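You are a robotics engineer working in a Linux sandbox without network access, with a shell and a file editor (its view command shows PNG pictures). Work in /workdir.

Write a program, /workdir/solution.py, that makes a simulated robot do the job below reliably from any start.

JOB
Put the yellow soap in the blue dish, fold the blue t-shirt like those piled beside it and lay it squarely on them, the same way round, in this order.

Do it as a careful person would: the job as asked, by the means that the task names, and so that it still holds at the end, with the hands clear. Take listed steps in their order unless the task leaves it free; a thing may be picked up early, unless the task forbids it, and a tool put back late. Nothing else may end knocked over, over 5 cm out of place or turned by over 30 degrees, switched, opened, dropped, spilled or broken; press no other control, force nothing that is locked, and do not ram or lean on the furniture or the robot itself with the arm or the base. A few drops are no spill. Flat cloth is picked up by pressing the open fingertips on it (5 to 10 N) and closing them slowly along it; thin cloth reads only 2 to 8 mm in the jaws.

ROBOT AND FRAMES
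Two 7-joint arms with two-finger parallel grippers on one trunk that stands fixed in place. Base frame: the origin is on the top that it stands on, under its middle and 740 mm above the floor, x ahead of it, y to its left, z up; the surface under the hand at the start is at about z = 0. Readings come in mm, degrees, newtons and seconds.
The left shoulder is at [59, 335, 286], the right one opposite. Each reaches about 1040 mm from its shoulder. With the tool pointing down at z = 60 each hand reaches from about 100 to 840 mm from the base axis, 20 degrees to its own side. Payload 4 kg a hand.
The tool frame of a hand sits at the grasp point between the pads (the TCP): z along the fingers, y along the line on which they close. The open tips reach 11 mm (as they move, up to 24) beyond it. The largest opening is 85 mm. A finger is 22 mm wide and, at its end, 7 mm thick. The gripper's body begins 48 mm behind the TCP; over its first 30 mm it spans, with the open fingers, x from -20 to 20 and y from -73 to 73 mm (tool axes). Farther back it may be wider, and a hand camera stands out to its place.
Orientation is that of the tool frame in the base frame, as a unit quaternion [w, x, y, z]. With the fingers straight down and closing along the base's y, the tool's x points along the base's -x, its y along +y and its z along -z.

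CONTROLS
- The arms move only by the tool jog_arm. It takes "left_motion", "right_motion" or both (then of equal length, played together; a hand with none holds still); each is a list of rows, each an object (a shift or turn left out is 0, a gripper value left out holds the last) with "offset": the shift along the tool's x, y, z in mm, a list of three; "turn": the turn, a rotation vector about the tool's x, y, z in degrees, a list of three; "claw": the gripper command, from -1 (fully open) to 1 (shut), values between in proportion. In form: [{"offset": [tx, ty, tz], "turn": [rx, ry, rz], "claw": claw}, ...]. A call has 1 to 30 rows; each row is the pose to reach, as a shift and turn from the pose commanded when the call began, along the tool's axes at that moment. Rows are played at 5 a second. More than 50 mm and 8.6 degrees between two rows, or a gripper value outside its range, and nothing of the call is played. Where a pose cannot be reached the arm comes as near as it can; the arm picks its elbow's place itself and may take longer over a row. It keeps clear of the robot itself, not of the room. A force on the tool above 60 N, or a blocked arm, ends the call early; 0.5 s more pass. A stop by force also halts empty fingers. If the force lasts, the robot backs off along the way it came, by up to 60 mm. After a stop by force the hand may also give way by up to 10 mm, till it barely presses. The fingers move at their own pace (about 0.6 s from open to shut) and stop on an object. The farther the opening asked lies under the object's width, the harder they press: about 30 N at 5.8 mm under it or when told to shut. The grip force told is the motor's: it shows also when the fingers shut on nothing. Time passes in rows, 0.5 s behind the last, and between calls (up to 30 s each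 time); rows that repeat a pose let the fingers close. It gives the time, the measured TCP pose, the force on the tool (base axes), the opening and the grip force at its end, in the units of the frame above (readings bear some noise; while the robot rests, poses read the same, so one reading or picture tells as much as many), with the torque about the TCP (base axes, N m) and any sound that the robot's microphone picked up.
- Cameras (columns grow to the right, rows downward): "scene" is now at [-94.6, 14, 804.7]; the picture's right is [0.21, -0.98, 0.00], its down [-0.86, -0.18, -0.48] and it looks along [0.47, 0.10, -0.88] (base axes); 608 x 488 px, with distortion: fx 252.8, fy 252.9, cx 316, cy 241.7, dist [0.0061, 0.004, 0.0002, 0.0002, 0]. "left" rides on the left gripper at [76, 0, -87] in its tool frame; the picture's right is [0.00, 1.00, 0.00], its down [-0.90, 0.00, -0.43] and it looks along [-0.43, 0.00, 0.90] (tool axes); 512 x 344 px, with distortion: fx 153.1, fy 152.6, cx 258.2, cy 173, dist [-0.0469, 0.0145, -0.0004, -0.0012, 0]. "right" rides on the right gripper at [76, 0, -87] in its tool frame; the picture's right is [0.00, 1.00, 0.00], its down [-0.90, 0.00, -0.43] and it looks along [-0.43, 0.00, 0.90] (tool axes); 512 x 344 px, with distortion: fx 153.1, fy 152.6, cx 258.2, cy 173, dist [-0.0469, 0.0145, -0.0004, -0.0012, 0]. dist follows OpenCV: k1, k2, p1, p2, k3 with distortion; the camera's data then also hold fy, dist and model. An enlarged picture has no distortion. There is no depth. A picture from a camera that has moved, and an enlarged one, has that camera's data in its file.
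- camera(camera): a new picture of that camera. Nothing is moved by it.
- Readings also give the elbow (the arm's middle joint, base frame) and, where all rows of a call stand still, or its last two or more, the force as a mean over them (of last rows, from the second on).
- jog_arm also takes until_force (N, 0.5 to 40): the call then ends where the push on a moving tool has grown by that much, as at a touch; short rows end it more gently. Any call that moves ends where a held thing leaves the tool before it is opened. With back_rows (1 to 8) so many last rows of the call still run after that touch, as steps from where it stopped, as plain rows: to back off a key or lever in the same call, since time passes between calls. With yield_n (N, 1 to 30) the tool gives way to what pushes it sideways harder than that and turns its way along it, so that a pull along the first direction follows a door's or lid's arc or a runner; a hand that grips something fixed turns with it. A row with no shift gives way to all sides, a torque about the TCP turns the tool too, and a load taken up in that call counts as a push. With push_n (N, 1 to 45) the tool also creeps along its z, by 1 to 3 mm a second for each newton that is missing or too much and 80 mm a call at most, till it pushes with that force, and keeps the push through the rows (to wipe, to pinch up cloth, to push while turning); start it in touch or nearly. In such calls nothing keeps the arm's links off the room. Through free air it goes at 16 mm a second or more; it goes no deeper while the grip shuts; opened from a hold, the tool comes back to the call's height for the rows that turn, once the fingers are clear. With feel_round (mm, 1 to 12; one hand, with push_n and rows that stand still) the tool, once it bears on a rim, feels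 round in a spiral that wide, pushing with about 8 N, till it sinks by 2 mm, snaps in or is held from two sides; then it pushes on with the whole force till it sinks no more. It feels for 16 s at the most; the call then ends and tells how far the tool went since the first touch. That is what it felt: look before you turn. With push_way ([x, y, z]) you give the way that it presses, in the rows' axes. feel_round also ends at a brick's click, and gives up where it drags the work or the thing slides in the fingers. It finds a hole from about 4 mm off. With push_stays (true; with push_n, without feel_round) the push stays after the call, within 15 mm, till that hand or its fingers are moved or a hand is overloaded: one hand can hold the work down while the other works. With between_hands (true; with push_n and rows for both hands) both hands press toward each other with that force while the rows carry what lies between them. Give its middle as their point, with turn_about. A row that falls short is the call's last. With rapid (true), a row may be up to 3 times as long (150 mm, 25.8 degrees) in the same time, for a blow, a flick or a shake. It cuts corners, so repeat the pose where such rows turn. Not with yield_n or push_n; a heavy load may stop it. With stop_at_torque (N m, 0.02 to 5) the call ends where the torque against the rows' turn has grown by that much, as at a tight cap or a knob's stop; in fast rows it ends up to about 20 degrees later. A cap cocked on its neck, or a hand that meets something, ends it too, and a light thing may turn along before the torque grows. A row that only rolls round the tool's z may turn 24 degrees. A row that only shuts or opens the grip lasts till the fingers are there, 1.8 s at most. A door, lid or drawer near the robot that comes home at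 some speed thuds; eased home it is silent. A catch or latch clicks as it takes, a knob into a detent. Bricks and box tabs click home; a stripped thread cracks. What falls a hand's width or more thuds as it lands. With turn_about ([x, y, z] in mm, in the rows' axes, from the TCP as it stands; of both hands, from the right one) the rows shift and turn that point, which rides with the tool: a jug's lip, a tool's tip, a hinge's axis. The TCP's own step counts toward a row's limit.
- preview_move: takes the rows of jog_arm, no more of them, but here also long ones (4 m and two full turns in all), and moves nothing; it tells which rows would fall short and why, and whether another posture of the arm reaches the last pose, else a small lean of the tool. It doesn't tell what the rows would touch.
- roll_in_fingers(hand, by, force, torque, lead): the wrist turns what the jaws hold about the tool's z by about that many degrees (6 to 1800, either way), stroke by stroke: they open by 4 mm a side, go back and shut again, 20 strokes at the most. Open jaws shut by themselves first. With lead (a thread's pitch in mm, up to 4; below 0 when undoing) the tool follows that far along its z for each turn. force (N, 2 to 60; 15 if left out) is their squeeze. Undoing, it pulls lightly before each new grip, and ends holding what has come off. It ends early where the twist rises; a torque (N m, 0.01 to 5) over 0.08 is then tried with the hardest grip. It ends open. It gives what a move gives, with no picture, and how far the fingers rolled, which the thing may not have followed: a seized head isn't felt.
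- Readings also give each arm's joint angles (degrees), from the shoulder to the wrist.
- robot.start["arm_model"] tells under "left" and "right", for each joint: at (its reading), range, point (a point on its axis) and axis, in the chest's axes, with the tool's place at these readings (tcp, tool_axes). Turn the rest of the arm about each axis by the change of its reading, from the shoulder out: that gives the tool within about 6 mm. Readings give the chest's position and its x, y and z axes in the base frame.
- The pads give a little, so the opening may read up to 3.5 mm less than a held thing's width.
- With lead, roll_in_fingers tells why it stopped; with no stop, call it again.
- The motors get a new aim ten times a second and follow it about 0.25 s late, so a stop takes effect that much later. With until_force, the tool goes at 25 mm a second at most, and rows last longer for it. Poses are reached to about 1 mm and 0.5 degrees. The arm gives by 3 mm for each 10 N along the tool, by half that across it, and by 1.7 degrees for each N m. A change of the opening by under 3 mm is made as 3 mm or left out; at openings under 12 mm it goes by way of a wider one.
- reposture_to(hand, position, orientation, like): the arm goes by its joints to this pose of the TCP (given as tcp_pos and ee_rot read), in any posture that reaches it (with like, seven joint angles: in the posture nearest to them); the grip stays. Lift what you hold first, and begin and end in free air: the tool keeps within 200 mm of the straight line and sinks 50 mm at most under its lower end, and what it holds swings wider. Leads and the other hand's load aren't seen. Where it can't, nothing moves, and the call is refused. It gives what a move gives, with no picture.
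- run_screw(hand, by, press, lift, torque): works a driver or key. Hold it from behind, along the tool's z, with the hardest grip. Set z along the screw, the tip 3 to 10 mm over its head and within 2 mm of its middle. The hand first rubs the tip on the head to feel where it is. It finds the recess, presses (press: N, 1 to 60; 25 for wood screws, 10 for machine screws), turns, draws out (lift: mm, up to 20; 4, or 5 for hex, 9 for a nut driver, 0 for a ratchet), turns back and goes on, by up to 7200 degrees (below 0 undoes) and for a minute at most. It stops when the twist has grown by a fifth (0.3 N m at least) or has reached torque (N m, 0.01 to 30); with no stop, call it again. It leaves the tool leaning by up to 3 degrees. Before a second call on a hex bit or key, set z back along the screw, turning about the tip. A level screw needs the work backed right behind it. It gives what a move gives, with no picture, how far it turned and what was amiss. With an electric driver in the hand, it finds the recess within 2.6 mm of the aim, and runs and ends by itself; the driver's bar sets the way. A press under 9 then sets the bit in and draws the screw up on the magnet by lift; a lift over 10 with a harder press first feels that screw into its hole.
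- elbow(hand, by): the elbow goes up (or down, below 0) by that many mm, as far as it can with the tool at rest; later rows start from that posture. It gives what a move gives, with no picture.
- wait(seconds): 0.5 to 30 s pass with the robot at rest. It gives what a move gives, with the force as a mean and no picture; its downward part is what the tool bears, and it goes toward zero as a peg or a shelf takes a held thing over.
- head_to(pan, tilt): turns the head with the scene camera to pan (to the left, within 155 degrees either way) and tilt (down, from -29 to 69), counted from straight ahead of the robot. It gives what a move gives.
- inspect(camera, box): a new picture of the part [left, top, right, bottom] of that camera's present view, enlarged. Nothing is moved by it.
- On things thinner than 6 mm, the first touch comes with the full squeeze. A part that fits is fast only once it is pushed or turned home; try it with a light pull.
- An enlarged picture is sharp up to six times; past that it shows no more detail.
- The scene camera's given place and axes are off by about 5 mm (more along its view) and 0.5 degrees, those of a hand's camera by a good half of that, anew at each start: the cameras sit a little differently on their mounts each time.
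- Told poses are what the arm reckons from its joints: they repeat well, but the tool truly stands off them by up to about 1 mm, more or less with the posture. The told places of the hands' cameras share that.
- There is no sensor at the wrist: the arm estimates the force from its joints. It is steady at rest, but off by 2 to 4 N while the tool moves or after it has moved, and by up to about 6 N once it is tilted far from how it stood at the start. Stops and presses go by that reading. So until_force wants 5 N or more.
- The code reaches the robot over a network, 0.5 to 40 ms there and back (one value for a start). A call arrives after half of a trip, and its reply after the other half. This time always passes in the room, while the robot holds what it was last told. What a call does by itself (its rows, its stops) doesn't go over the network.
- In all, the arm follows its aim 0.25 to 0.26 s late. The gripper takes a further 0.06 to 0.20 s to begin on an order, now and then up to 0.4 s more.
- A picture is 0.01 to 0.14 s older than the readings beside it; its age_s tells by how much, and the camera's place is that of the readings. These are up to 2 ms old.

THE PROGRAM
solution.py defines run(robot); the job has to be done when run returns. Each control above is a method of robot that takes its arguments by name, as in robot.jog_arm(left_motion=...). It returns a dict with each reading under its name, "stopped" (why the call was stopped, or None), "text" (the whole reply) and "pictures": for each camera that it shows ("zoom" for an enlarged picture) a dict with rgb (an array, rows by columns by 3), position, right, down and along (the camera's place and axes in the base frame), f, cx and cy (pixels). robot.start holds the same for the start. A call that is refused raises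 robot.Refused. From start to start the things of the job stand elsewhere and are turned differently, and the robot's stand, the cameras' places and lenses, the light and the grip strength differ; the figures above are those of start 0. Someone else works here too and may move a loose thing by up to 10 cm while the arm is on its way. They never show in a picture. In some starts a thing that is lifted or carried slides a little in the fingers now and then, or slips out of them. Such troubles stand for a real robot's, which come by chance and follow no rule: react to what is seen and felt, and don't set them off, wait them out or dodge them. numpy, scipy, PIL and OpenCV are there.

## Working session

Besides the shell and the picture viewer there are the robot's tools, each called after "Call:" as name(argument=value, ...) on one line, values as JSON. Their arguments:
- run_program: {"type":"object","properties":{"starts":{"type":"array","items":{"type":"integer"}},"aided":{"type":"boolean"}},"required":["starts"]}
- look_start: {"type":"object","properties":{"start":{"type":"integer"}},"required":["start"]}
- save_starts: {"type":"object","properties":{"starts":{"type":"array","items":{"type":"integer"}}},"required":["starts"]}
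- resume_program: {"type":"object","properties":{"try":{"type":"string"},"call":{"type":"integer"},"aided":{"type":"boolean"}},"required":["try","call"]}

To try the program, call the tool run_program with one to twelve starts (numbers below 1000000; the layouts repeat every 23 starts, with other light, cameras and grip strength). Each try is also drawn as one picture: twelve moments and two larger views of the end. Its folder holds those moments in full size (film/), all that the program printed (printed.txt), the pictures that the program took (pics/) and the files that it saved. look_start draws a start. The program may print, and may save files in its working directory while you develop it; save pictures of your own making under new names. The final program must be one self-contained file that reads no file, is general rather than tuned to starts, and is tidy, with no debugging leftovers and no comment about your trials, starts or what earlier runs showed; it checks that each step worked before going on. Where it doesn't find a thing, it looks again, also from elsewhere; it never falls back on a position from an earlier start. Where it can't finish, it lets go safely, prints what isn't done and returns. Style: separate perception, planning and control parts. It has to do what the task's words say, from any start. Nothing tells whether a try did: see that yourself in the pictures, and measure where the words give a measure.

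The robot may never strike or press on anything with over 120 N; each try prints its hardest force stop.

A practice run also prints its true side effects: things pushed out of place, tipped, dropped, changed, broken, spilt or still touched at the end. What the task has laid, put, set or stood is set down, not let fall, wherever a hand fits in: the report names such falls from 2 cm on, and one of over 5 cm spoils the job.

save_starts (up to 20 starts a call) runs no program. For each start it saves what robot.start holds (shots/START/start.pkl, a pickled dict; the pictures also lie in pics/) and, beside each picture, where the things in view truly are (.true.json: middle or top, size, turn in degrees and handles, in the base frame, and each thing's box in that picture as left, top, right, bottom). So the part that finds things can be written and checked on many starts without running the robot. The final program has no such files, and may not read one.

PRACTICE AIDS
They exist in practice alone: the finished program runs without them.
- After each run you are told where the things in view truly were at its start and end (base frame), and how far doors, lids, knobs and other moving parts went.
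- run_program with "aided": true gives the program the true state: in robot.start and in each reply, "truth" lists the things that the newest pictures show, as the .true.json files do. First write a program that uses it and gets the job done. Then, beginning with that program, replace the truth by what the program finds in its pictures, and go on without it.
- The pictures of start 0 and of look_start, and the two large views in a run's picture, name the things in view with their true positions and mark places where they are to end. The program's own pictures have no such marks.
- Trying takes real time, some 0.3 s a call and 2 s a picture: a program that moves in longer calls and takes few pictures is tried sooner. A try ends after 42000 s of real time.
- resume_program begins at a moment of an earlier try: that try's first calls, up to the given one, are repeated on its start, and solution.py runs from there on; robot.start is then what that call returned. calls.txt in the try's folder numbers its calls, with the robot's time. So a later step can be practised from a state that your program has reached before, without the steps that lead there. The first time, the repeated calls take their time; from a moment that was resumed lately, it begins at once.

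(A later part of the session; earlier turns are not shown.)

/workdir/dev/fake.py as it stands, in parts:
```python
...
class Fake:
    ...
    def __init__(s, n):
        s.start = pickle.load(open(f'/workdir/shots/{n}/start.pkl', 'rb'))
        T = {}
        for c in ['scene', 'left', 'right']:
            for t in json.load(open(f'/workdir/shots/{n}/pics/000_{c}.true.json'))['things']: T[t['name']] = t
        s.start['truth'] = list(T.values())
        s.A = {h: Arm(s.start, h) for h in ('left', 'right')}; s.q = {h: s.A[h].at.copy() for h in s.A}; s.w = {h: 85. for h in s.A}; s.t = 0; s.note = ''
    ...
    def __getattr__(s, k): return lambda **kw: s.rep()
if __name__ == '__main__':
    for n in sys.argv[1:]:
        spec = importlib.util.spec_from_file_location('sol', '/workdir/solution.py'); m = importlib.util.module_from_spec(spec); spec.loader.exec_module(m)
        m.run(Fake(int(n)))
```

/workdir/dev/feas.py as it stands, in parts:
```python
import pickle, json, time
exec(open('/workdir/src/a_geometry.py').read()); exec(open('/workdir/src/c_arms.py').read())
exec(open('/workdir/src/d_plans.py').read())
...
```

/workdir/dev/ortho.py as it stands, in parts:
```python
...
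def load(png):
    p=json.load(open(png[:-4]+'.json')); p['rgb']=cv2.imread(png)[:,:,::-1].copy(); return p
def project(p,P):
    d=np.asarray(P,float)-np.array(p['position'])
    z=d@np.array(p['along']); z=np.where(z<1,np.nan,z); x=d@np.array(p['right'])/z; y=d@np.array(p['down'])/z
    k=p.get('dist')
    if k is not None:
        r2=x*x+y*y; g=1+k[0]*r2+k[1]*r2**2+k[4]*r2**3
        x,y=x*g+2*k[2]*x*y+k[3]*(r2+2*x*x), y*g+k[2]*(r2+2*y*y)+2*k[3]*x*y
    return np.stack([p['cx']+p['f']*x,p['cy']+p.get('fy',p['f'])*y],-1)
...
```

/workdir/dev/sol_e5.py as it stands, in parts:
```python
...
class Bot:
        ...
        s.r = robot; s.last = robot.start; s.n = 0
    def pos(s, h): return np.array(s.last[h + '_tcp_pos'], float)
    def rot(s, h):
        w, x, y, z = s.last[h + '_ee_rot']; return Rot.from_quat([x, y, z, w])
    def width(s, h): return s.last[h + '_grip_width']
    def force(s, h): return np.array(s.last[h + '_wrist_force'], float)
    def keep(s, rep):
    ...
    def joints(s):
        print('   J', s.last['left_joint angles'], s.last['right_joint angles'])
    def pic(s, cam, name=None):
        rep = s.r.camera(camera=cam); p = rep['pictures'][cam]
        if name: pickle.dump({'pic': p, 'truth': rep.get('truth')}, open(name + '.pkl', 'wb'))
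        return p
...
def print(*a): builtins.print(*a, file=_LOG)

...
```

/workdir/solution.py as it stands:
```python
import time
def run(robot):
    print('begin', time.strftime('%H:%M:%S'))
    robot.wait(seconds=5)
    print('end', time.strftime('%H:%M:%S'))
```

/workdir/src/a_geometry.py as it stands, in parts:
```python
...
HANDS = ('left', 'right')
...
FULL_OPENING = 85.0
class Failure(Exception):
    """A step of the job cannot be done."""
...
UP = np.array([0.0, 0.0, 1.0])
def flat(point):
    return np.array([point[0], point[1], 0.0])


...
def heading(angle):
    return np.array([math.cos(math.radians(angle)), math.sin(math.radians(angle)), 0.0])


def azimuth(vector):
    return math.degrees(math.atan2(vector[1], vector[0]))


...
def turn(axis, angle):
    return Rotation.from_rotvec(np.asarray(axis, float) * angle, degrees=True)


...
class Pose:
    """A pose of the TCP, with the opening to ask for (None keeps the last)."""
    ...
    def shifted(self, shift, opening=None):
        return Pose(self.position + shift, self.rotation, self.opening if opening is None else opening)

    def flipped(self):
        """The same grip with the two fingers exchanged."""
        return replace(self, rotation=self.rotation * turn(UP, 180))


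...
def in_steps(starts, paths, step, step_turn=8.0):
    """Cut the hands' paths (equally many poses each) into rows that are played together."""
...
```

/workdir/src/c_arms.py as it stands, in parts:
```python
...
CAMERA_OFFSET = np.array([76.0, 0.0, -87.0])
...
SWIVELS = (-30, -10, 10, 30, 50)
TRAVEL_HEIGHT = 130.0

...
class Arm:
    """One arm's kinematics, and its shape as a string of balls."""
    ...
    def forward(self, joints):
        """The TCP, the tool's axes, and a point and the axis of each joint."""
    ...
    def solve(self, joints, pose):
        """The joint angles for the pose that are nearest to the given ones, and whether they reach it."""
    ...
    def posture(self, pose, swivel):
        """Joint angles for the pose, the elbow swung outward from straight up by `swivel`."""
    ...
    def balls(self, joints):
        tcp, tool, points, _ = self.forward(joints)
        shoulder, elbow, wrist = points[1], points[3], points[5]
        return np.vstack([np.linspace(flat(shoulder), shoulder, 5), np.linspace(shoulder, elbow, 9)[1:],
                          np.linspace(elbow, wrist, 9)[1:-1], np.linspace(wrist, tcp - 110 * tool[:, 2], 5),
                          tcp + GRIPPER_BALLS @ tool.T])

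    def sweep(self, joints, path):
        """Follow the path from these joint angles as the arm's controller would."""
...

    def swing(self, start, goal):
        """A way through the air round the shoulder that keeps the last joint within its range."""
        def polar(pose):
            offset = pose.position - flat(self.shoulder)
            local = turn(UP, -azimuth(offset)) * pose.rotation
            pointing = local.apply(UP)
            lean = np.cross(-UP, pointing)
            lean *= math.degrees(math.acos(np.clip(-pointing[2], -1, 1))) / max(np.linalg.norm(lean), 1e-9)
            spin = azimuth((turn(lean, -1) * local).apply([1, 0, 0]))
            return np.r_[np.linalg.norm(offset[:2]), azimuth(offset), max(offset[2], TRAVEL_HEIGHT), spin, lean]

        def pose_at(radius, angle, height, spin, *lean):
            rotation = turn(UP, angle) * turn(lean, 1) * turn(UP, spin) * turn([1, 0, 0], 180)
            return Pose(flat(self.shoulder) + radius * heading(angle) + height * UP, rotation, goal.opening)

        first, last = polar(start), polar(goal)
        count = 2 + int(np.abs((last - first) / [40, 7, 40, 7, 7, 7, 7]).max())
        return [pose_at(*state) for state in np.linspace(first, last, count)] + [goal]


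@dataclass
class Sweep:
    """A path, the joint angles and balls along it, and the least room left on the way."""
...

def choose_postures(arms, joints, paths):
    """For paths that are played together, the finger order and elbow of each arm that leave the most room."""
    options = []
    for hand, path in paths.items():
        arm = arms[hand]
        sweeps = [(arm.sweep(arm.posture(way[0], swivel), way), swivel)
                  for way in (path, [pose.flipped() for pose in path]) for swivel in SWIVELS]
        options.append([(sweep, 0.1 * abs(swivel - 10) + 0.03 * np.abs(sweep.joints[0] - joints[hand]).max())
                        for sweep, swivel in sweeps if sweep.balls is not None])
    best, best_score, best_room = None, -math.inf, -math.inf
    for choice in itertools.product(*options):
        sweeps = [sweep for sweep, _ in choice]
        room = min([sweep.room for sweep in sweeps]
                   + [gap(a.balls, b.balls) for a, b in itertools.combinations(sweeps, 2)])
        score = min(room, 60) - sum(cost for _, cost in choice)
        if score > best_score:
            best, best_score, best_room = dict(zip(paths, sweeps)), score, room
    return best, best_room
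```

```bash
cd /workdir
python - <<'E'
s=open('src/c_arms.py').read()
s=s.replace('''def choose_postures(arms, joints, paths):
    """For paths that are played together, the finger order and elbow of each arm that leave the most room."""
    options = []
    for hand, path in paths.items():
        arm = arms[hand]
        sweeps = [(arm.sweep(arm.posture(way[0], swivel), way), swivel)
                  for way in (path, [pose.flipped() for pose in path]) for swivel in SWIVELS]
''','''def choose_postures(arms, joints, paths, may_flip=True):
    """For paths that are played together, the finger order and elbow of each arm that leave the most room."""
    options = []
    for hand, path in paths.items():
        arm = arms[hand]
        ways = [path, [pose.flipped() for pose in path]] if may_flip else [path]
        sweeps = [(arm.sweep(arm.posture(way[0], swivel), way), swivel)
                  for way in ways if abs(arm.polar(way[0])[3]) < 150 for swivel in SWIVELS]
''')
a=s.index("    def swing(self"); b=s.index("@dataclass\nclass Sweep")
s=s[:a]+'''    def polar(self, pose):
        """A pose as radius, azimuth and height about the shoulder, the tool's spin, and its lean (a vector)."""
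        offset = pose.position - flat(self.shoulder)
        local = turn(UP, -azimuth(offset)) * pose.rotation
        fingers = local.apply(UP)
        lean = np.cross(-UP, fingers)
        lean *= math.degrees(math.acos(np.clip(-fingers[2], -1, 1))) / max(np.linalg.norm(lean), 1e-9)
        spin = azimuth((turn(lean, -1) * local).apply([1, 0, 0]))
        return np.r_[np.linalg.norm(offset[:2]), azimuth(offset), offset[2], spin, lean]

    def swing(self, start, goal):
        """A way through the air, round the shoulder, that keeps the last joint within its range."""
        first, last = self.polar(start), self.polar(goal)
        count = 2 + int(np.abs((last - first) / [38, 4.5, 38, 7, 7, 7, 7]).max())
        return [Pose(flat(self.shoulder) + radius * heading(angle) + max(height, TRAVEL_HEIGHT) * UP,
                     turn(UP, angle) * turn(lean, 1) * turn(UP, spin) * turn([1, 0, 0], 180), goal.opening)
                for radius, angle, height, spin, *lean in np.linspace(first, last, count)] + [goal]


'''+s[b:]
s=s.replace("TRAVEL_HEIGHT = 130.0","TRAVEL_HEIGHT = 120.0")
s+='''

def choose_order(arms, joints, poses, sweeps):
    """The order in which the arms best go to the starts of their sweeps, and the room that it leaves."""
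    swings = {hand: arms[hand].sweep(joints[hand], arms[hand].swing(poses[hand], sweeps[hand].path[0]))
              for hand in HANDS}
    if any(swing.balls is None for swing in swings.values()):
        return HANDS, -math.inf
    rooms = {(first, second): min(gap(swings[first].balls, swings[second].balls[0]),
                                  gap(sweeps[first].balls[0], swings[second].balls[0]),
                                  gap(sweeps[first].balls[0], swings[second].balls))
             for first, second in itertools.permutations(HANDS)}
    return max(rooms.items(), key=lambda item: item[1])


def camera_pose(arm, spot, height, facing=None):
    """The pose that has the hand's camera at this height, with the spot in the middle of its free view."""
    ahead = heading(azimuth(spot - arm.shoulder) if facing is None else facing)
    position = flat(spot) + (0.08 * height - CAMERA_OFFSET[0]) * ahead + (height + CAMERA_OFFSET[2]) * UP
    return Pose(position, turn(UP, azimuth(ahead)) * turn([1, 0, 0], 180), FULL_OPENING)


def rest_pose(arm):
    return camera_pose(arm, flat(arm.shoulder) + [380, 0.35 * arm.shoulder[1], 0], 320)
'''
open('src/c_arms.py','w').write(s)
E
cat > src/e_control.py <<'E'


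# ======================================================================== control

MAX_ROWS = 30
SAFE_ROOM = 20.0


class Rig:
    """The robot's controls, in terms of poses in the base frame."""

    def __init__(self, robot):
        self.robot, self.readings = robot, robot.start
        self.arms = {hand: Arm(robot.start, hand) for hand in HANDS}

    def pose(self, hand):
        w, x, y, z = self.readings[hand + '_ee_rot']
        return Pose(np.array(self.readings[hand + '_tcp_pos'], float), Rotation.from_quat([x, y, z, w]))

    def poses(self):
        return {hand: self.pose(hand) for hand in HANDS}

    def joints(self):
        return {hand: np.array(self.readings[hand + '_joint angles'], float) for hand in HANDS}

    def opening(self, hand):
        return self.readings[hand + '_grip_width']

    def picture(self, camera):
        return self.robot.camera(camera=camera)['pictures'][camera]

    def row(self, hand, goal):
        start = self.pose(hand)
        back = start.rotation.inv()
        row = {'offset': back.apply(goal.position - start.position).tolist(),
               'turn': (back * goal.rotation).as_rotvec(degrees=True).tolist()}
        if goal.opening is not None:
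            row['claw'] = float(np.clip(1 - 2 * goal.opening / FULL_OPENING, -1, 1))
        return row

    def move(self, paths, step=45.0, **options):
        """Take the hands along their paths together. Gives why they were stopped, or None."""
        rows = in_steps(self.poses(), paths, step)
        while count := len(next(iter(rows.values()))):
            count = math.ceil(count / math.ceil(count / MAX_ROWS))
            motions = {hand + '_motion': [self.row(hand, pose) for pose in rows[hand][:count]] for hand in rows}
            self.readings = self.robot.jog_arm(**motions, **options)
            if self.readings['stopped']:
                return self.readings['stopped']
            miss = max(np.linalg.norm(self.pose(hand).position - rows[hand][count - 1].position) for hand in rows)
            if miss > 20 and 'push_n' not in options:
                return 'a pose was out of reach'
            rows = in_steps(self.poses(), {hand: rows[hand][count:] for hand in rows}, 49.0, 8.5)
        return None

    def must_move(self, paths, step=45.0):
        if stopped := self.move(paths, step):
            raise Failure(stopped)

    def lift_clear(self):
        """Raise the hands that are low, straight up."""
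        low = {hand: [pose.shifted((TRAVEL_HEIGHT - pose.position[2]) * UP)]
               for hand, pose in self.poses().items() if pose.position[2] < TRAVEL_HEIGHT - 15}
        if low:
            self.move(low)

    def travel(self, hand, goal, joints):
        """Take one hand through the air to the goal, and its arm into this posture."""
        now = self.pose(hand)
        if np.linalg.norm(now.position - goal.position) > 3 or (now.rotation.inv() * goal.rotation).magnitude() > 0.03:
            self.move({hand: self.arms[hand].swing(now, goal) + [goal]}, 49.0)
        if np.abs(self.joints()[hand] - joints).max() > 14:
            x, y, z, w = goal.rotation.as_quat().tolist()
            try:
                self.readings = self.robot.reposture_to(hand=hand, position=goal.position.tolist(),
                                                        orientation=[w, x, y, z], like=joints.tolist())
            except self.robot.Refused:
                pass
        return np.linalg.norm(self.pose(hand).position - goal.position) < 8

    def approach(self, paths, may_flip=True):
        """Bring the hands to the starts of their paths, a hand without one to rest. Tells which are flipped."""
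        count = len(next(iter(paths.values()), [None]))
        paths = {hand: paths.get(hand) or [rest_pose(self.arms[hand])] * count for hand in HANDS}
        self.lift_clear()
        sweeps, room = choose_postures(self.arms, self.joints(), paths, may_flip)
        if room < -10:
            raise Failure('the arms cannot reach there')
        for attempt in range(3):
            order, way = choose_order(self.arms, self.joints(), self.poses(), sweeps)
            if attempt or way < min(SAFE_ROOM, room - 5):
                self.withdraw()
                order, way = choose_order(self.arms, self.joints(), self.poses(), sweeps)
            if all(self.travel(hand, sweeps[hand].path[0], sweeps[hand].joints[0]) for hand in order):
                return {hand: sweeps[hand].path is not paths[hand] for hand in HANDS}
        raise Failure('the arms found no way there')

    def withdraw(self):
        """Take both hands to their places of rest."""
        self.lift_clear()
        paths = {hand: [rest_pose(self.arms[hand])] for hand in HANDS}
        sweeps, _ = choose_postures(self.arms, self.joints(), paths, may_flip=False)
        for hand in choose_order(self.arms, self.joints(), self.poses(), sweeps)[0]:
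            self.travel(hand, paths[hand][0], sweeps[hand].joints[0])

    def look(self, hand, spot, height, facing=None):
        """A picture from this hand's camera, from above the spot."""
        self.approach({hand: [camera_pose(self.arms[hand], spot, height, facing)]}, may_flip=False)
        return self.picture(hand)
E
cat > dev/collect.py <<'E'

import pickle
def run(robot):
    rig = Rig(robot); T = {}; out = {}
    def grab(name, hand, spot, h, facing=None):
        rig.approach({hand: [camera_pose(rig.arms[hand], np.array(spot, float), h, facing)]}, may_flip=False)
        rep = robot.camera(camera=hand)
        for t in rep['truth']: T[t['name']] = t
        out[name] = (rep['pictures'][hand], dict(T))
    for t in robot.start['truth']: T[t['name']] = t
    grab('survey', 'left', [340, 470, 0], 480)
    grab('dish', 'left', T['blue dish']['centre'], 230)
    grab('soap', 'left', T['yellow soap']['centre'], 220)
    grab('pile', 'left', T['folded red t-shirt']['centre'], 380)
    grab('shirt', 'right', [320, 0, 0], 500, 90)
    grab('shirt2', 'right', np.array(T['blue t-shirt']['centre']), 520, 0)
    pickle.dump(out, open('views.pkl', 'wb')); print(rig.readings['clock'])
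E
cat src/a_geometry.py src/c_arms.py src/e_control.py dev/collect.py > solution.py
cat > dev/fake2.py <<'E'
"""a stand-in robot without cloth physics, to check plans and code before a slow try"""
import sys, pickle, json, importlib.util, numpy as np
from scipy.spatial.transform import Rotation as Rot
G = {}; exec(open('/workdir/src/a_geometry.py').read() + open('/workdir/src/c_arms.py').read(), G)
class Fake:
    class Refused(Exception): pass
    def __init__(s, n):
        s.start = pickle.load(open(f'/workdir/shots/{n}/start.pkl', 'rb')); T = {}
        for c in ['scene', 'left', 'right']:
            for t in json.load(open(f'/workdir/shots/{n}/pics/000_{c}.true.json'))['things']: T[t['name']] = t
        s.start['truth'] = list(T.values())
        s.A = {h: G['Arm'](s.start, h) for h in ('left', 'right')}; s.q = {h: s.A[h].at.copy() for h in s.A}; s.w = {h: 85. for h in s.A}; s.t = 0; s.notes = []; s.n = 0; s.rp = 0; s.held = 4.
    def rep(s):
        d = dict(s.start); d['clock'] = round(s.t, 1); d['text'] = ''; d['stopped'] = None
        for h, A in s.A.items():
            x, X, _, _ = A.forward(s.q[h]); q = Rot.from_matrix(X).as_quat()
            d[h + '_tcp_pos'] = np.round(x, 1).tolist(); d[h + '_ee_rot'] = [q[3], *q[:3]]; d[h + '_joint angles'] = np.round(s.q[h], 1).tolist(); d[h + '_grip_width'] = round(max(s.w[h], s.held), 1)
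            d[h + '_mean force'] = d[h + '_wrist_force']
        return d
    def jog_arm(s, left_motion=None, right_motion=None, **kw):
        s.n += 1
        M = {h: m for h, m in (('left', left_motion), ('right', right_motion)) if m}
        X0 = {h: s.A[h].forward(s.q[h])[:2] for h in M}; n = len(next(iter(M.values()))); assert n <= 30 and all(len(m) == n for m in M.values())
        prev = {h: (np.zeros(3), Rot.identity()) for h in M}; gap = 1e9; lim = 1e9
        for i in range(n):
            for h, m in M.items():
                o = np.array(m[i]['offset']); r = Rot.from_rotvec(m[i]['turn'], degrees=True); k = 3 if kw.get('rapid') else 1
                assert np.linalg.norm(o - prev[h][0]) <= 50 * k and np.degrees((prev[h][1].inv() * r).magnitude()) <= 8.6 * k, (h, i, o, prev[h][0])
                prev[h] = (o, r)
                s.q[h], ok = s.A[h].solve(s.q[h], G['Pose'](X0[h][0] + X0[h][1] @ o, Rot.from_matrix(X0[h][1]) * r))
                if not ok: s.notes.append(f'call {s.n} short {h} row {i}')
                lim = min(lim, np.minimum(s.q[h] - s.A[h].range[:, 0], s.A[h].range[:, 1] - s.q[h]).min())
                if 'claw' in m[i]: assert -1 <= m[i]['claw'] <= 1; s.w[h] = (1 - m[i]['claw']) * 42.5
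            gap = min(gap, G['gap'](*[s.A[h].balls(s.q[h]) for h in s.A]))
        if gap < 12 or lim < 3: s.notes.append(f'call {s.n} gap {gap:.0f} limit {lim:.0f}')
        s.t += n * .2 + .5
        return s.rep()
    def reposture_to(s, hand, position, orientation, like):
        w, x, y, z = orientation; s.n += 1; s.rp += 1
        s.q[hand], _ = s.A[hand].solve(np.array(like), G['Pose'](np.array(position), Rot.from_quat([x, y, z, w]))); s.t += 2.7; return s.rep()
    def __getattr__(s, k): return lambda **kw: s.rep()
if __name__ == '__main__':
    for n in sys.argv[1:]:
        spec = importlib.util.spec_from_file_location('sol', '/workdir/solution.py'); m = importlib.util.module_from_spec(spec); sys.modules['sol'] = m; spec.loader.exec_module(m)
        f = Fake(int(n)); (getattr(m, 'fake_run', None) or m.run)(f); print(n, 'time', round(f.t), 'calls', f.n, 'repostures', f.rp, f.notes)
E
mkdir -p /tmp/f; cd /tmp/f; time python /workdir/dev/fake2.py 0 1 2 3 4 5 6 7 8 9 10 11 12 13 14 15 16 17 18 19 2>&1 | grep -v '^[0-9.]*$' | cut -c1-200
```

```text
0 time 50 calls 15 repostures 6 []
1 time 49 calls 15 repostures 6 []
2 time 49 calls 15 repostures 6 []
3 time 49 calls 15 repostures 6 []
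4 time 50 calls 15 repostures 6 []
5 time 49 calls 15 repostures 6 []
6 time 50 calls 15 repostures 6 []
7 time 52 calls 16 repostures 7 []
8 time 50 calls 15 repostures 6 []
9 time 49 calls 15 repostures 6 []
10 time 49 calls 15 repostures 6 []
11 time 50 calls 15 repostures 6 []
12 time 49 calls 15 repostures 6 []
13 time 51 calls 15 repostures 6 []
14 time 49 calls 15 repostures 6 []
15 time 50 calls 15 repostures 6 []
16 time 50 calls 15 repostures 6 []
17 time 49 calls 15 repostures 6 []
18 time 50 calls 15 repostures 6 []
19 time 50 calls 15 repostures 6 []
real	0m6.012s
user	0m6.050s
sys	0m0.082s
```

Call:
run_program(starts=[0,1,2,3,4,5,6,7,8,9,10,11], aided=true)

```text
start 0: the program ran to its end; ended at 62 s after 21 calls; force stops 0; side effects: none; picture: runs/010_start0/film.png
truly, at the start (base frame, mm): yellow soap middle [492.0, 411.0, 15.0], turned 65.0 degrees; stain soap dish top [495.0, 570.0, 4.0], turned 90.0 degrees; blue t-shirt middle [301.0, 69.0, 2.0], its own corners (two of the hem, then the upper outer ends) [[547.0, 269.0, 2.0], [573.0, -94.0, 3.0], [193.0, -213.0, 3.0], [155.0, 334.0, 3.0]], the middle of its top edge [78.0, 54.0, 2.0], 100% lying open; blue dish middle [495.0, 570.0, 11.0], turned 90.0 degrees; folded red t-shirt middle [199.0, 526.0, 31.0], turned 95.0 degrees; folded white t-shirt middle [197.0, 531.0, 10.0], turned 92.0 degrees
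truly, at the end (base frame, mm): yellow soap middle [492.0, 411.0, 15.0], turned 65.0 degrees; stain soap dish top [495.0, 570.0, 4.0], turned 90.0 degrees; blue t-shirt middle [301.0, 69.0, 2.0], its own corners (two of the hem, then the upper outer ends) [[547.0, 269.0, 2.0], [573.0, -94.0, 3.0], [193.0, -213.0, 3.0], [155.0, 334.0, 3.0]], the middle of its top edge [78.0, 54.0, 2.0], 100% lying open; blue dish middle [495.0, 570.0, 11.0], turned 90.0 degrees; folded red t-shirt middle [199.0, 526.0, 31.0], turned 95.0 degrees; folded white t-shirt middle [197.0, 531.0, 10.0], turned 92.0 degrees
62.4

start 1: the program ran to its end; ended at 59 s after 21 calls; force stops 0; side effects: none; picture: runs/010_start1/film.png
truly, at the start (base frame, mm): yellow soap middle [456.0, 457.0, 15.0], turned 105.0 degrees; stain soap dish top [495.0, 570.0, 4.0], turned 90.0 degrees; blue t-shirt middle [301.0, 69.0, 2.0], its own corners (two of the hem, then the upper outer ends) [[547.0, 269.0, 2.0], [573.0, -94.0, 3.0], [193.0, -213.0, 3.0], [155.0, 334.0, 3.0]], the middle of its top edge [78.0, 54.0, 2.0], 100% lying open; blue dish middle [495.0, 570.0, 11.0], turned 90.0 degrees; folded red t-shirt middle [231.0, 545.0, 31.0], turned 98.0 degrees; folded white t-shirt middle [228.0, 548.0, 10.0], turned 96.0 degrees
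truly, at the end (base frame, mm): yellow soap middle [456.0, 457.0, 15.0], turned 105.0 degrees; stain soap dish top [495.0, 570.0, 4.0], turned 90.0 degrees; blue t-shirt middle [301.0, 69.0, 2.0], its own corners (two of the hem, then the upper outer ends) [[547.0, 269.0, 2.0], [573.0, -94.0, 3.0], [193.0, -213.0, 3.0], [155.0, 334.0, 3.0]], the middle of its top edge [78.0, 54.0, 2.0], 100% lying open; folded red t-shirt middle [231.0, 545.0, 31.0], turned 98.0 degrees; blue dish middle [495.0, 570.0, 11.0], turned 90.0 degrees; folded white t-shirt middle [228.0, 548.0, 10.0], turned 96.0 degrees
58.5

start 2: the program ran to its end; ended at 56 s after 21 calls; force stops 0; side effects: none; picture: runs/010_start2/film.png
truly, at the start (base frame, mm): yellow soap middle [479.0, 376.0, 15.0], turned 100.0 degrees; stain soap dish top [495.0, 570.0, 4.0], turned 90.0 degrees; blue t-shirt middle [301.0, 69.0, 2.0], its own corners (two of the hem, then the upper outer ends) [[547.0, 269.0, 2.0], [573.0, -94.0, 3.0], [193.0, -213.0, 3.0], [155.0, 334.0, 3.0]], the middle of its top edge [78.0, 54.0, 2.0], 100% lying open; blue dish middle [495.0, 570.0, 11.0], turned 90.0 degrees; folded red t-shirt middle [266.0, 541.0, 31.0], turned 76.0 degrees; folded white t-shirt middle [270.0, 552.0, 10.0], turned 73.0 degrees
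truly, at the end (base frame, mm): yellow soap middle [479.0, 376.0, 15.0], turned 100.0 degrees; stain soap dish top [495.0, 570.0, 4.0], turned 90.0 degrees; blue t-shirt middle [301.0, 69.0, 2.0], its own corners (two of the hem, then the upper outer ends) [[547.0, 269.0, 2.0], [573.0, -94.0, 3.0], [193.0, -213.0, 3.0], [155.0, 334.0, 3.0]], the middle of its top edge [78.0, 54.0, 2.0], 100% lying open; folded red t-shirt middle [266.0, 541.0, 31.0], turned 76.0 degrees; folded white t-shirt middle [270.0, 552.0, 10.0], turned 73.0 degrees; blue dish middle [495.0, 570.0, 11.0], turned 90.0 degrees
56.3

start 3: the program ran to its end; ended at 56 s after 21 calls; force stops 0; side effects: none; picture: runs/010_start3/film.png
truly, at the start (base frame, mm): yellow soap middle [528.0, 432.0, 15.0], turned 123.0 degrees; stain soap dish top [495.0, 570.0, 4.0], turned 90.0 degrees; blue t-shirt middle [301.0, 69.0, 2.0], its own corners (two of the hem, then the upper outer ends) [[547.0, 269.0, 2.0], [573.0, -94.0, 3.0], [193.0, -213.0, 3.0], [155.0, 334.0, 3.0]], the middle of its top edge [78.0, 54.0, 2.0], 100% lying open; blue dish middle [495.0, 570.0, 11.0], turned 90.0 degrees; folded red t-shirt middle [265.0, 534.0, 31.0], turned 68.0 degrees; folded white t-shirt middle [269.0, 538.0, 10.0], turned 66.0 degrees
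truly, at the end (base frame, mm): yellow soap middle [528.0, 432.0, 15.0], turned 123.0 degrees; stain soap dish top [495.0, 570.0, 4.0], turned 90.0 degrees; blue t-shirt middle [301.0, 69.0, 2.0], its own corners (two of the hem, then the upper outer ends) [[547.0, 269.0, 2.0], [573.0, -94.0, 3.0], [193.0, -213.0, 3.0], [155.0, 334.0, 3.0]], the middle of its top edge [78.0, 54.0, 2.0], 100% lying open; folded red t-shirt middle [265.0, 534.0, 31.0], turned 68.0 degrees; folded white t-shirt middle [269.0, 538.0, 10.0], turned 66.0 degrees; blue dish middle [495.0, 570.0, 11.0], turned 90.0 degrees
55.7

start 4: the program ran to its end; ended at 58 s after 21 calls; force stops 0; side effects: none; picture: runs/010_start4/film.png
truly, at the start (base frame, mm): yellow soap middle [401.0, 341.0, 15.0], turned 95.0 degrees; stain soap dish top [495.0, 570.0, 4.0], turned 90.0 degrees; blue t-shirt middle [301.0, 69.0, 2.0], its own corners (two of the hem, then the upper outer ends) [[547.0, 270.0, 2.0], [573.0, -94.0, 3.0], [194.0, -213.0, 3.0], [155.0, 334.0, 3.0]], the middle of its top edge [78.0, 54.0, 2.0], 100% lying open; blue dish middle [495.0, 570.0, 11.0], turned 90.0 degrees; folded red t-shirt middle [231.0, 537.0, 31.0], turned 82.0 degrees; folded white t-shirt middle [234.0, 552.0, 10.0], turned 79.0 degrees
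truly, at the end (base frame, mm): yellow soap middle [401.0, 341.0, 15.0], turned 95.0 degrees; stain soap dish top [495.0, 570.0, 4.0], turned 90.0 degrees; blue t-shirt middle [301.0, 69.0, 2.0], its own corners (two of the hem, then the upper outer ends) [[547.0, 270.0, 2.0], [573.0, -94.0, 3.0], [194.0, -213.0, 3.0], [155.0, 334.0, 3.0]], the middle of its top edge [78.0, 54.0, 2.0], 100% lying open; folded red t-shirt middle [231.0, 537.0, 31.0], turned 82.0 degrees; blue dish middle [495.0, 570.0, 11.0], turned 90.0 degrees; folded white t-shirt middle [234.0, 552.0, 10.0], turned 79.0 degrees
58.3

start 5: the program ran to its end; ended at 58 s after 21 calls; force stops 0; side effects: none; picture: runs/010_start5/film.png
truly, at the start (base frame, mm): yellow soap middle [496.0, 413.0, 15.0], turned 75.0 degrees; stain soap dish top [495.0, 570.0, 4.0], turned 90.0 degrees; blue t-shirt middle [301.0, 69.0, 2.0], its own corners (two of the hem, then the upper outer ends) [[547.0, 270.0, 2.0], [573.0, -94.0, 3.0], [194.0, -213.0, 3.0], [155.0, 334.0, 3.0]], the middle of its top edge [78.0, 54.0, 2.0], 100% lying open; folded red t-shirt middle [248.0, 542.0, 31.0], turned 122.0 degrees; blue dish middle [495.0, 570.0, 11.0], turned 90.0 degrees; folded white t-shirt middle [246.0, 550.0, 10.0], turned 119.0 degrees
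truly, at the end (base frame, mm): yellow soap middle [496.0, 413.0, 15.0], turned 75.0 degrees; stain soap dish top [495.0, 570.0, 4.0], turned 90.0 degrees; blue t-shirt middle [301.0, 69.0, 2.0], its own corners (two of the hem, then the upper outer ends) [[547.0, 270.0, 2.0], [573.0, -94.0, 3.0], [194.0, -213.0, 3.0], [155.0, 334.0, 3.0]], the middle of its top edge [78.0, 54.0, 2.0], 100% lying open; folded red t-shirt middle [248.0, 542.0, 31.0], turned 122.0 degrees; blue dish middle [495.0, 570.0, 11.0], turned 90.0 degrees; folded white t-shirt middle [246.0, 550.0, 10.0], turned 119.0 degrees
58.1

start 6: the program ran to its end; ended at 61 s after 21 calls; force stops 0; side effects: none; picture: runs/010_start6/film.png
truly, at the start (base frame, mm): yellow soap middle [500.0, 337.0, 15.0], turned 95.0 degrees; stain soap dish top [495.0, 570.0, 4.0], turned 90.0 degrees; blue t-shirt middle [301.0, 69.0, 2.0], its own corners (two of the hem, then the upper outer ends) [[547.0, 270.0, 2.0], [573.0, -94.0, 3.0], [194.0, -213.0, 3.0], [155.0, 334.0, 3.0]], the middle of its top edge [78.0, 54.0, 2.0], 100% lying open; blue dish middle [495.0, 570.0, 11.0], turned 90.0 degrees; folded red t-shirt middle [268.0, 514.0, 31.0], turned 75.0 degrees; folded white t-shirt middle [272.0, 524.0, 10.0], turned 72.0 degrees
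truly, at the end (base frame, mm): yellow soap middle [500.0, 337.0, 15.0], turned 95.0 degrees; stain soap dish top [495.0, 570.0, 4.0], turned 90.0 degrees; blue t-shirt middle [301.0, 69.0, 2.0], its own corners (two of the hem, then the upper outer ends) [[547.0, 270.0, 2.0], [573.0, -94.0, 3.0], [194.0, -213.0, 3.0], [155.0, 334.0, 3.0]], the middle of its top edge [78.0, 54.0, 2.0], 100% lying open; folded red t-shirt middle [268.0, 514.0, 31.0], turned 75.0 degrees; folded white t-shirt middle [272.0, 524.0, 10.0], turned 72.0 degrees; blue dish middle [495.0, 570.0, 11.0], turned 90.0 degrees
60.8

start 7: the program ran to its end; ended at 60 s after 22 calls; force stops 0; side effects: none; picture: runs/010_start7/film.png
truly, at the start (base frame, mm): yellow soap middle [417.0, 294.0, 15.0], turned 83.0 degrees; stain soap dish top [495.0, 470.0, 4.0], turned 90.0 degrees; blue t-shirt middle [301.0, -31.0, 2.0], its own corners (two of the hem, then the upper outer ends) [[547.0, 169.0, 2.0], [573.0, -194.0, 3.0], [193.0, -313.0, 3.0], [155.0, 234.0, 3.0]], the middle of its top edge [78.0, -46.0, 2.0], 100% lying open; blue dish middle [495.0, 470.0, 11.0], turned 90.0 degrees; folded red t-shirt middle [263.0, 469.0, 31.0], turned 83.0 degrees; folded white t-shirt middle [266.0, 483.0, 10.0], turned 81.0 degrees
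truly, at the end (base frame, mm): yellow soap middle [417.0, 294.0, 15.0], turned 83.0 degrees; stain soap dish top [495.0, 470.0, 4.0], turned 90.0 degrees; blue t-shirt middle [301.0, -31.0, 2.0], its own corners (two of the hem, then the upper outer ends) [[547.0, 169.0, 2.0], [573.0, -194.0, 3.0], [193.0, -313.0, 3.0], [155.0, 234.0, 3.0]], the middle of its top edge [78.0, -46.0, 2.0], 100% lying open; folded red t-shirt middle [263.0, 469.0, 31.0], turned 83.0 degrees; blue dish middle [495.0, 470.0, 11.0], turned 90.0 degrees; folded white t-shirt middle [266.0, 483.0, 10.0], turned 81.0 degrees
60.4

start 8: the program ran to its end; ended at 57 s after 21 calls; force stops 0; side effects: none; picture: runs/010_start8/film.png
truly, at the start (base frame, mm): yellow soap middle [451.0, 337.0, 15.0], turned 118.0 degrees; stain soap dish top [495.0, 570.0, 4.0], turned 90.0 degrees; blue t-shirt middle [301.0, 69.0, 2.0], its own corners (two of the hem, then the upper outer ends) [[547.0, 269.0, 2.0], [573.0, -94.0, 3.0], [193.0, -213.0, 3.0], [155.0, 334.0, 3.0]], the middle of its top edge [78.0, 54.0, 2.0], 100% lying open; folded red t-shirt middle [261.0, 531.0, 31.0], turned 104.0 degrees; blue dish middle [495.0, 570.0, 11.0], turned 90.0 degrees; folded white t-shirt middle [259.0, 533.0, 10.0], turned 101.0 degrees
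truly, at the end (base frame, mm): yellow soap middle [451.0, 337.0, 15.0], turned 118.0 degrees; stain soap dish top [495.0, 570.0, 4.0], turned 90.0 degrees; blue t-shirt middle [301.0, 69.0, 2.0], its own corners (two of the hem, then the upper outer ends) [[547.0, 269.0, 2.0], [573.0, -94.0, 3.0], [193.0, -213.0, 3.0], [155.0, 334.0, 3.0]], the middle of its top edge [78.0, 54.0, 2.0], 100% lying open; folded red t-shirt middle [261.0, 531.0, 31.0], turned 104.0 degrees; folded white t-shirt middle [259.0, 533.0, 10.0], turned 101.0 degrees; blue dish middle [495.0, 570.0, 11.0], turned 90.0 degrees
57.3

start 9: the program ran to its end; ended at 57 s after 21 calls; force stops 0; side effects: none; picture: runs/010_start9/film.png
truly, at the start (base frame, mm): yellow soap middle [403.0, 355.0, 15.0], turned 93.0 degrees; stain soap dish top [495.0, 570.0, 4.0], turned 90.0 degrees; blue t-shirt middle [301.0, 69.0, 2.0], its own corners (two of the hem, then the upper outer ends) [[547.0, 270.0, 2.0], [573.0, -94.0, 3.0], [194.0, -213.0, 3.0], [155.0, 334.0, 3.0]], the middle of its top edge [78.0, 54.0, 2.0], 100% lying open; blue dish middle [495.0, 570.0, 11.0], turned 90.0 degrees; folded red t-shirt middle [249.0, 512.0, 31.0], turned 86.0 degrees; folded white t-shirt middle [251.0, 524.0, 10.0], turned 84.0 degrees
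truly, at the end (base frame, mm): yellow soap middle [403.0, 355.0, 15.0], turned 93.0 degrees; stain soap dish top [495.0, 570.0, 4.0], turned 90.0 degrees; blue t-shirt middle [301.0, 69.0, 2.0], its own corners (two of the hem, then the upper outer ends) [[547.0, 270.0, 2.0], [573.0, -94.0, 3.0], [194.0, -213.0, 3.0], [155.0, 334.0, 3.0]], the middle of its top edge [78.0, 54.0, 2.0], 100% lying open; folded red t-shirt middle [249.0, 512.0, 31.0], turned 86.0 degrees; folded white t-shirt middle [251.0, 524.0, 10.0], turned 84.0 degrees; blue dish middle [495.0, 570.0, 11.0], turned 90.0 degrees
57.1

start 10: the program ran to its end; ended at 57 s after 21 calls; force stops 0; side effects: none; picture: runs/010_start10/film.png
truly, at the start (base frame, mm): yellow soap middle [436.0, 415.0, 15.0], turned 83.0 degrees; stain soap dish top [495.0, 570.0, 4.0], turned 90.0 degrees; blue t-shirt middle [301.0, 69.0, 2.0], its own corners (two of the hem, then the upper outer ends) [[547.0, 270.0, 2.0], [573.0, -94.0, 3.0], [194.0, -213.0, 3.0], [155.0, 334.0, 3.0]], the middle of its top edge [78.0, 54.0, 2.0], 100% lying open; blue dish middle [495.0, 570.0, 11.0], turned 90.0 degrees; folded red t-shirt middle [210.0, 531.0, 31.0], turned 91.0 degrees; folded white t-shirt middle [212.0, 539.0, 10.0], turned 88.0 degrees
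truly, at the end (base frame, mm): yellow soap middle [436.0, 415.0, 15.0], turned 83.0 degrees; stain soap dish top [495.0, 570.0, 4.0], turned 90.0 degrees; blue t-shirt middle [301.0, 69.0, 2.0], its own corners (two of the hem, then the upper outer ends) [[547.0, 270.0, 2.0], [573.0, -94.0, 3.0], [194.0, -213.0, 3.0], [155.0, 334.0, 3.0]], the middle of its top edge [78.0, 54.0, 2.0], 100% lying open; blue dish middle [495.0, 570.0, 11.0], turned 90.0 degrees; folded red t-shirt middle [210.0, 531.0, 31.0], turned 91.0 degrees; folded white t-shirt middle [212.0, 539.0, 10.0], turned 88.0 degrees
57.5

start 11: the program ran to its end; ended at 62 s after 21 calls; force stops 0; side effects: none; picture: runs/010_start11/film.png
truly, at the start (base frame, mm): yellow soap middle [480.0, 402.0, 15.0], turned 113.0 degrees; stain soap dish top [495.0, 570.0, 4.0], turned 90.0 degrees; blue t-shirt middle [301.0, 69.0, 2.0], its own corners (two of the hem, then the upper outer ends) [[547.0, 269.0, 2.0], [573.0, -94.0, 3.0], [193.0, -213.0, 3.0], [155.0, 334.0, 3.0]], the middle of its top edge [78.0, 54.0, 2.0], 100% lying open; folded red t-shirt middle [252.0, 528.0, 31.0], turned 95.0 degrees; folded white t-shirt middle [250.0, 533.0, 10.0], turned 92.0 degrees; blue dish middle [495.0, 570.0, 11.0], turned 90.0 degrees
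truly, at the end (base frame, mm): yellow soap middle [480.0, 402.0, 15.0], turned 113.0 degrees; stain soap dish top [495.0, 570.0, 4.0], turned 90.0 degrees; blue t-shirt middle [301.0, 69.0, 2.0], its own corners (two of the hem, then the upper outer ends) [[547.0, 269.0, 2.0], [573.0, -94.0, 3.0], [193.0, -213.0, 3.0], [155.0, 334.0, 3.0]], the middle of its top edge [78.0, 54.0, 2.0], 100% lying open; folded red t-shirt middle [252.0, 528.0, 31.0], turned 95.0 degrees; folded white t-shirt middle [250.0, 533.0, 10.0], turned 92.0 degrees; blue dish middle [495.0, 570.0, 11.0], turned 90.0 degrees
61.9
```

```bash
cd /workdir/dev; cat > views.py <<'E'
import sys, pickle, glob, numpy as np, cv2
name=sys.argv[1]; cols=int(sys.argv[2]); sc=float(sys.argv[3]); ims=[]
for f in sys.argv[4:]:
    V=pickle.load(open(f'/workdir/runs/{f}/views.pkl','rb'))
    for n in name.split(','):
        im=cv2.resize(V[n][0]['rgb'],None,fx=sc,fy=sc,interpolation=cv2.INTER_AREA); cv2.putText(im,f.split('start')[1],(2,12),0,.45,(0,255,0)); ims.append(im)
while len(ims)%cols: ims.append(ims[0]*0)
cv2.imwrite('m.png',np.vstack([np.hstack(ims[i:i+cols]) for i in range(0,len(ims),cols)])[:,:,::-1])
E
python views.py survey,dish,soap,pile,shirt,shirt2 6 0.6 010_start{0,2,5,7,9,11}
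```

```text
(no output)
```

View /workdir/dev/m.png

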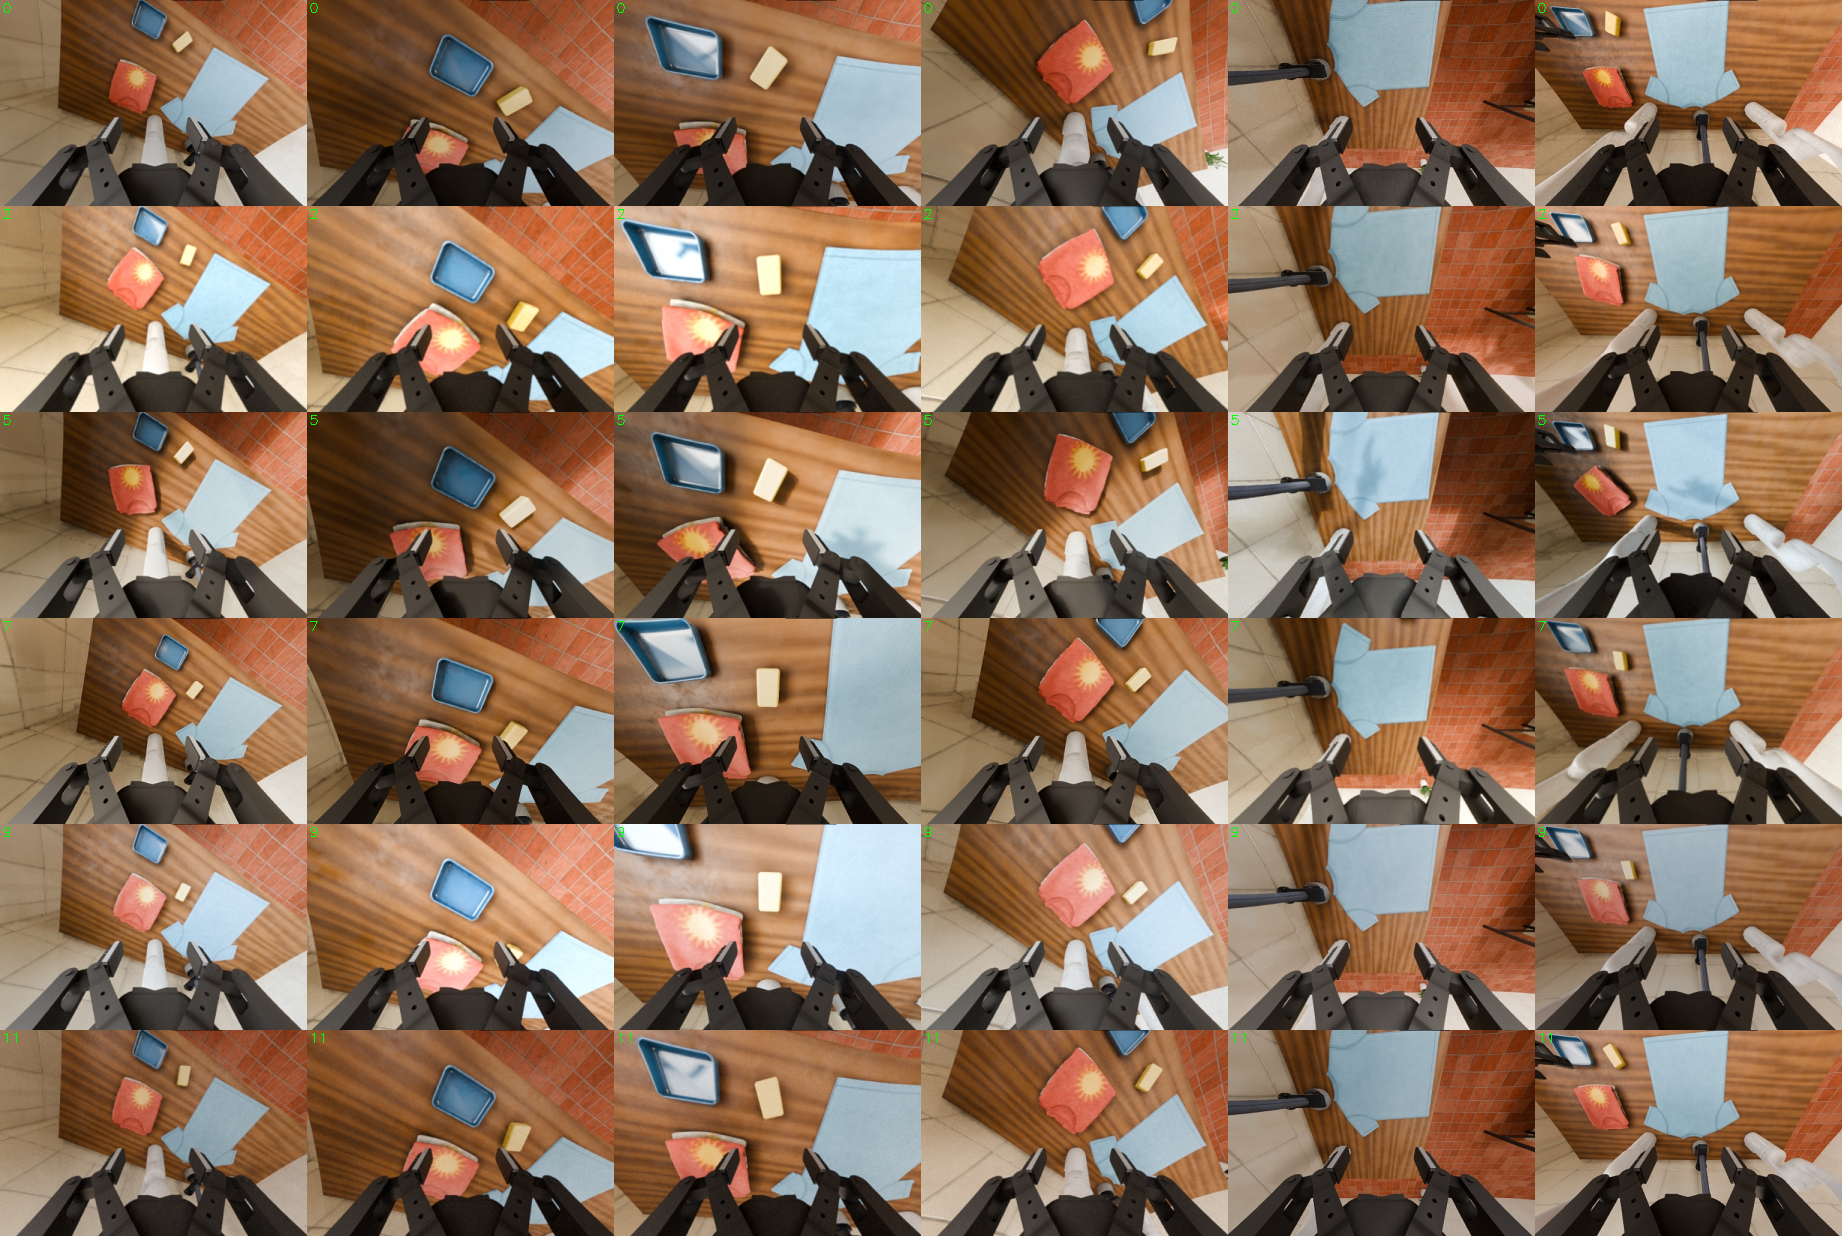

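```bash
cd /workdir/dev; cat > stats.py <<'E'
import sys, pickle, glob, math, numpy as np, cv2
from ortho import project
def sample(p,P):
    uv=project(p,P); ok=np.isfinite(uv).all(1); uv=np.round(uv[ok]).astype(int); h,w=p['rgb'].shape[:2]
    ok=(uv[:,0]>=0)&(uv[:,0]<w)&(uv[:,1]>=0)&(uv[:,1]<185)
    im=cv2.GaussianBlur(p['rgb'].astype(np.float32),(0,0),.8)
    return im[uv[ok,1],uv[ok,0]]+4
def rect(c,yaw,a,b,z,ring=False):
    U,V=np.meshgrid(np.linspace(-a,a,21),np.linspace(-b,b,21)); m=(np.abs(U)==a)|(np.abs(V)==b) if ring else U<1e9
    U,V=U[m],V[m]; t=math.radians(yaw)
    return np.c_[c[0]+U*math.cos(t)-V*math.sin(t),c[1]+U*math.sin(t)+V*math.cos(t),U*0+z]
def f(x):
    g=np.log(x[:,1]/x[:,0]); b=np.log(x[:,2]/x[:,0])
    return 'g%5.2f%6.2f b%5.2f%6.2f G%4d'%(*np.percentile(g,[10,90]),*np.percentile(b,[10,90]),np.median(x[:,1]))
for s in range(12):
    V=pickle.load(open(f'/workdir/runs/010_start{s}/views.pkl','rb')); T=V['shirt2'][1]
    so,di,pi,sh=T['yellow soap'],T['blue dish'],T['folded red t-shirt'],T['blue t-shirt']
    if s==0: print(so,di,pi)
    p=V['soap'][0]; o=['%2d'%s]
    o+=['soap',f(sample(p,rect(so['centre'],so['yaw'],15,28,30))),'| wood',f(sample(p,rect(so['centre'],so['yaw'],38,55,0,1))),'| shirt',f(sample(p,rect(sh['centre'],4,150,160,3)))]
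    p=V['dish'][0]; o+=['| dish',f(sample(p,rect(di['centre'],di['yaw'],56,41,20,1)))]
    p=V['pile'][0]; o+=['| pile',f(sample(p,rect(pi['centre'],pi['yaw'],90,105,41,1))),'| wood',f(sample(p,rect(pi['centre'],pi['yaw'],135,150,0,1)))]
    print(*o)
E
python stats.py
```

```text
{'name': 'yellow soap', 'centre': [492.0, 411.0, 15.0], 'size': [45.0, 75.0, 30.0], 'yaw': 65.0, 'tilt': 0, 'foot_top_z': [0.0, 30.0]} {'name': 'blue dish', 'centre': [495.0, 570.0, 11.0], 'size': [120.0, 90.0, 22.0], 'yaw': 90.0, 'tilt': 0, 'foot_top_z': [0.0, 22.0]} {'name': 'folded red t-shirt', 'centre': [199.0, 526.0, 31.0], 'size': [215.0, 244.0, 21.0], 'yaw': 95.0, 'tilt': 0, 'foot_top_z': [21.0, 41.0]}
 0 soap g-0.09 -0.08 b-0.28 -0.25 G 208 | wood g-0.44 -0.36 b-0.98 -0.78 G 102 | shirt g 0.12  0.14 b 0.18  0.20 G 196 | dish g 0.11  0.70 b 0.20  0.94 G  89 | pile g-1.02 -0.48 b-1.68 -0.85 G  84 | wood g-0.54 -0.39 b-1.47 -0.87 G  69
 1 soap g-0.11 -0.10 b-0.34 -0.31 G 215 | wood g-0.47 -0.37 b-1.15 -0.78 G  88 | shirt g 0.12  0.13 b 0.17  0.18 G 201 | dish g-0.00  0.78 b-0.00  1.04 G 107 | pile g-0.82 -0.46 b-1.29 -0.82 G 106 | wood g-0.49 -0.35 b-1.25 -0.77 G 100
 2 soap g-0.00  0.00 b-0.19 -0.14 G 258 | wood g-0.42 -0.30 b-0.98 -0.64 G 147 | shirt g 0.15  0.18 b 0.21  0.25 G 234 | dish g 0.16  0.54 b 0.28  0.77 G 147 | pile g-0.71 -0.46 b-1.08 -0.70 G 129 | wood g-0.44 -0.31 b-1.16 -0.66 G 118Traceback (most recent call last):
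  File "/workdir/dev/stats.py", line 20, in <module>
    o+=['soap',f(sample(p,rect(so['centre'],so['yaw'],15,28,30))),'| wood',f(sample(p,rect(so['centre'],so['yaw'],38,55,0,1))),'| shirt',f(sample(p,rect(sh['centre'],4,150,160,3)))]
                                                                                                                                         ~^^^^^^^^^^^^^^^^^^^^^^^^^^^^^^^^^^^^^^^^^^
  File "/workdir/dev/stats.py", line 14, in f
    return 'g%5.2f%6.2f b%5.2f%6.2f G%4d'%(*np.percentile(g,[10,90]),*np.percentile(b,[10,90]),np.median(x[:,1]))
                                            ~~~~~~~~~~~~~^^^^^^^^^^^
    return _quantile_unchecked(
        a, q, axis, out, overwrite_input, method, keepdims, weights)
    return _ureduce(a,
                    func=_quantile_ureduce_func,
    ...<5 lines>...
                    overwrite_input=overwrite_input,
                    method=method)
    r = func(a, **kwargs)
    result = _quantile(arr,
                       quantiles=q,
    ...<2 lines>...
                       out=out,
                       weights=wgt)
    slices_having_nans = np.isnan(arr[-1, ...])
                                  ~~~^^^^^^^^^
IndexError: index -1 is out of bounds for axis 0 with size 0
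```

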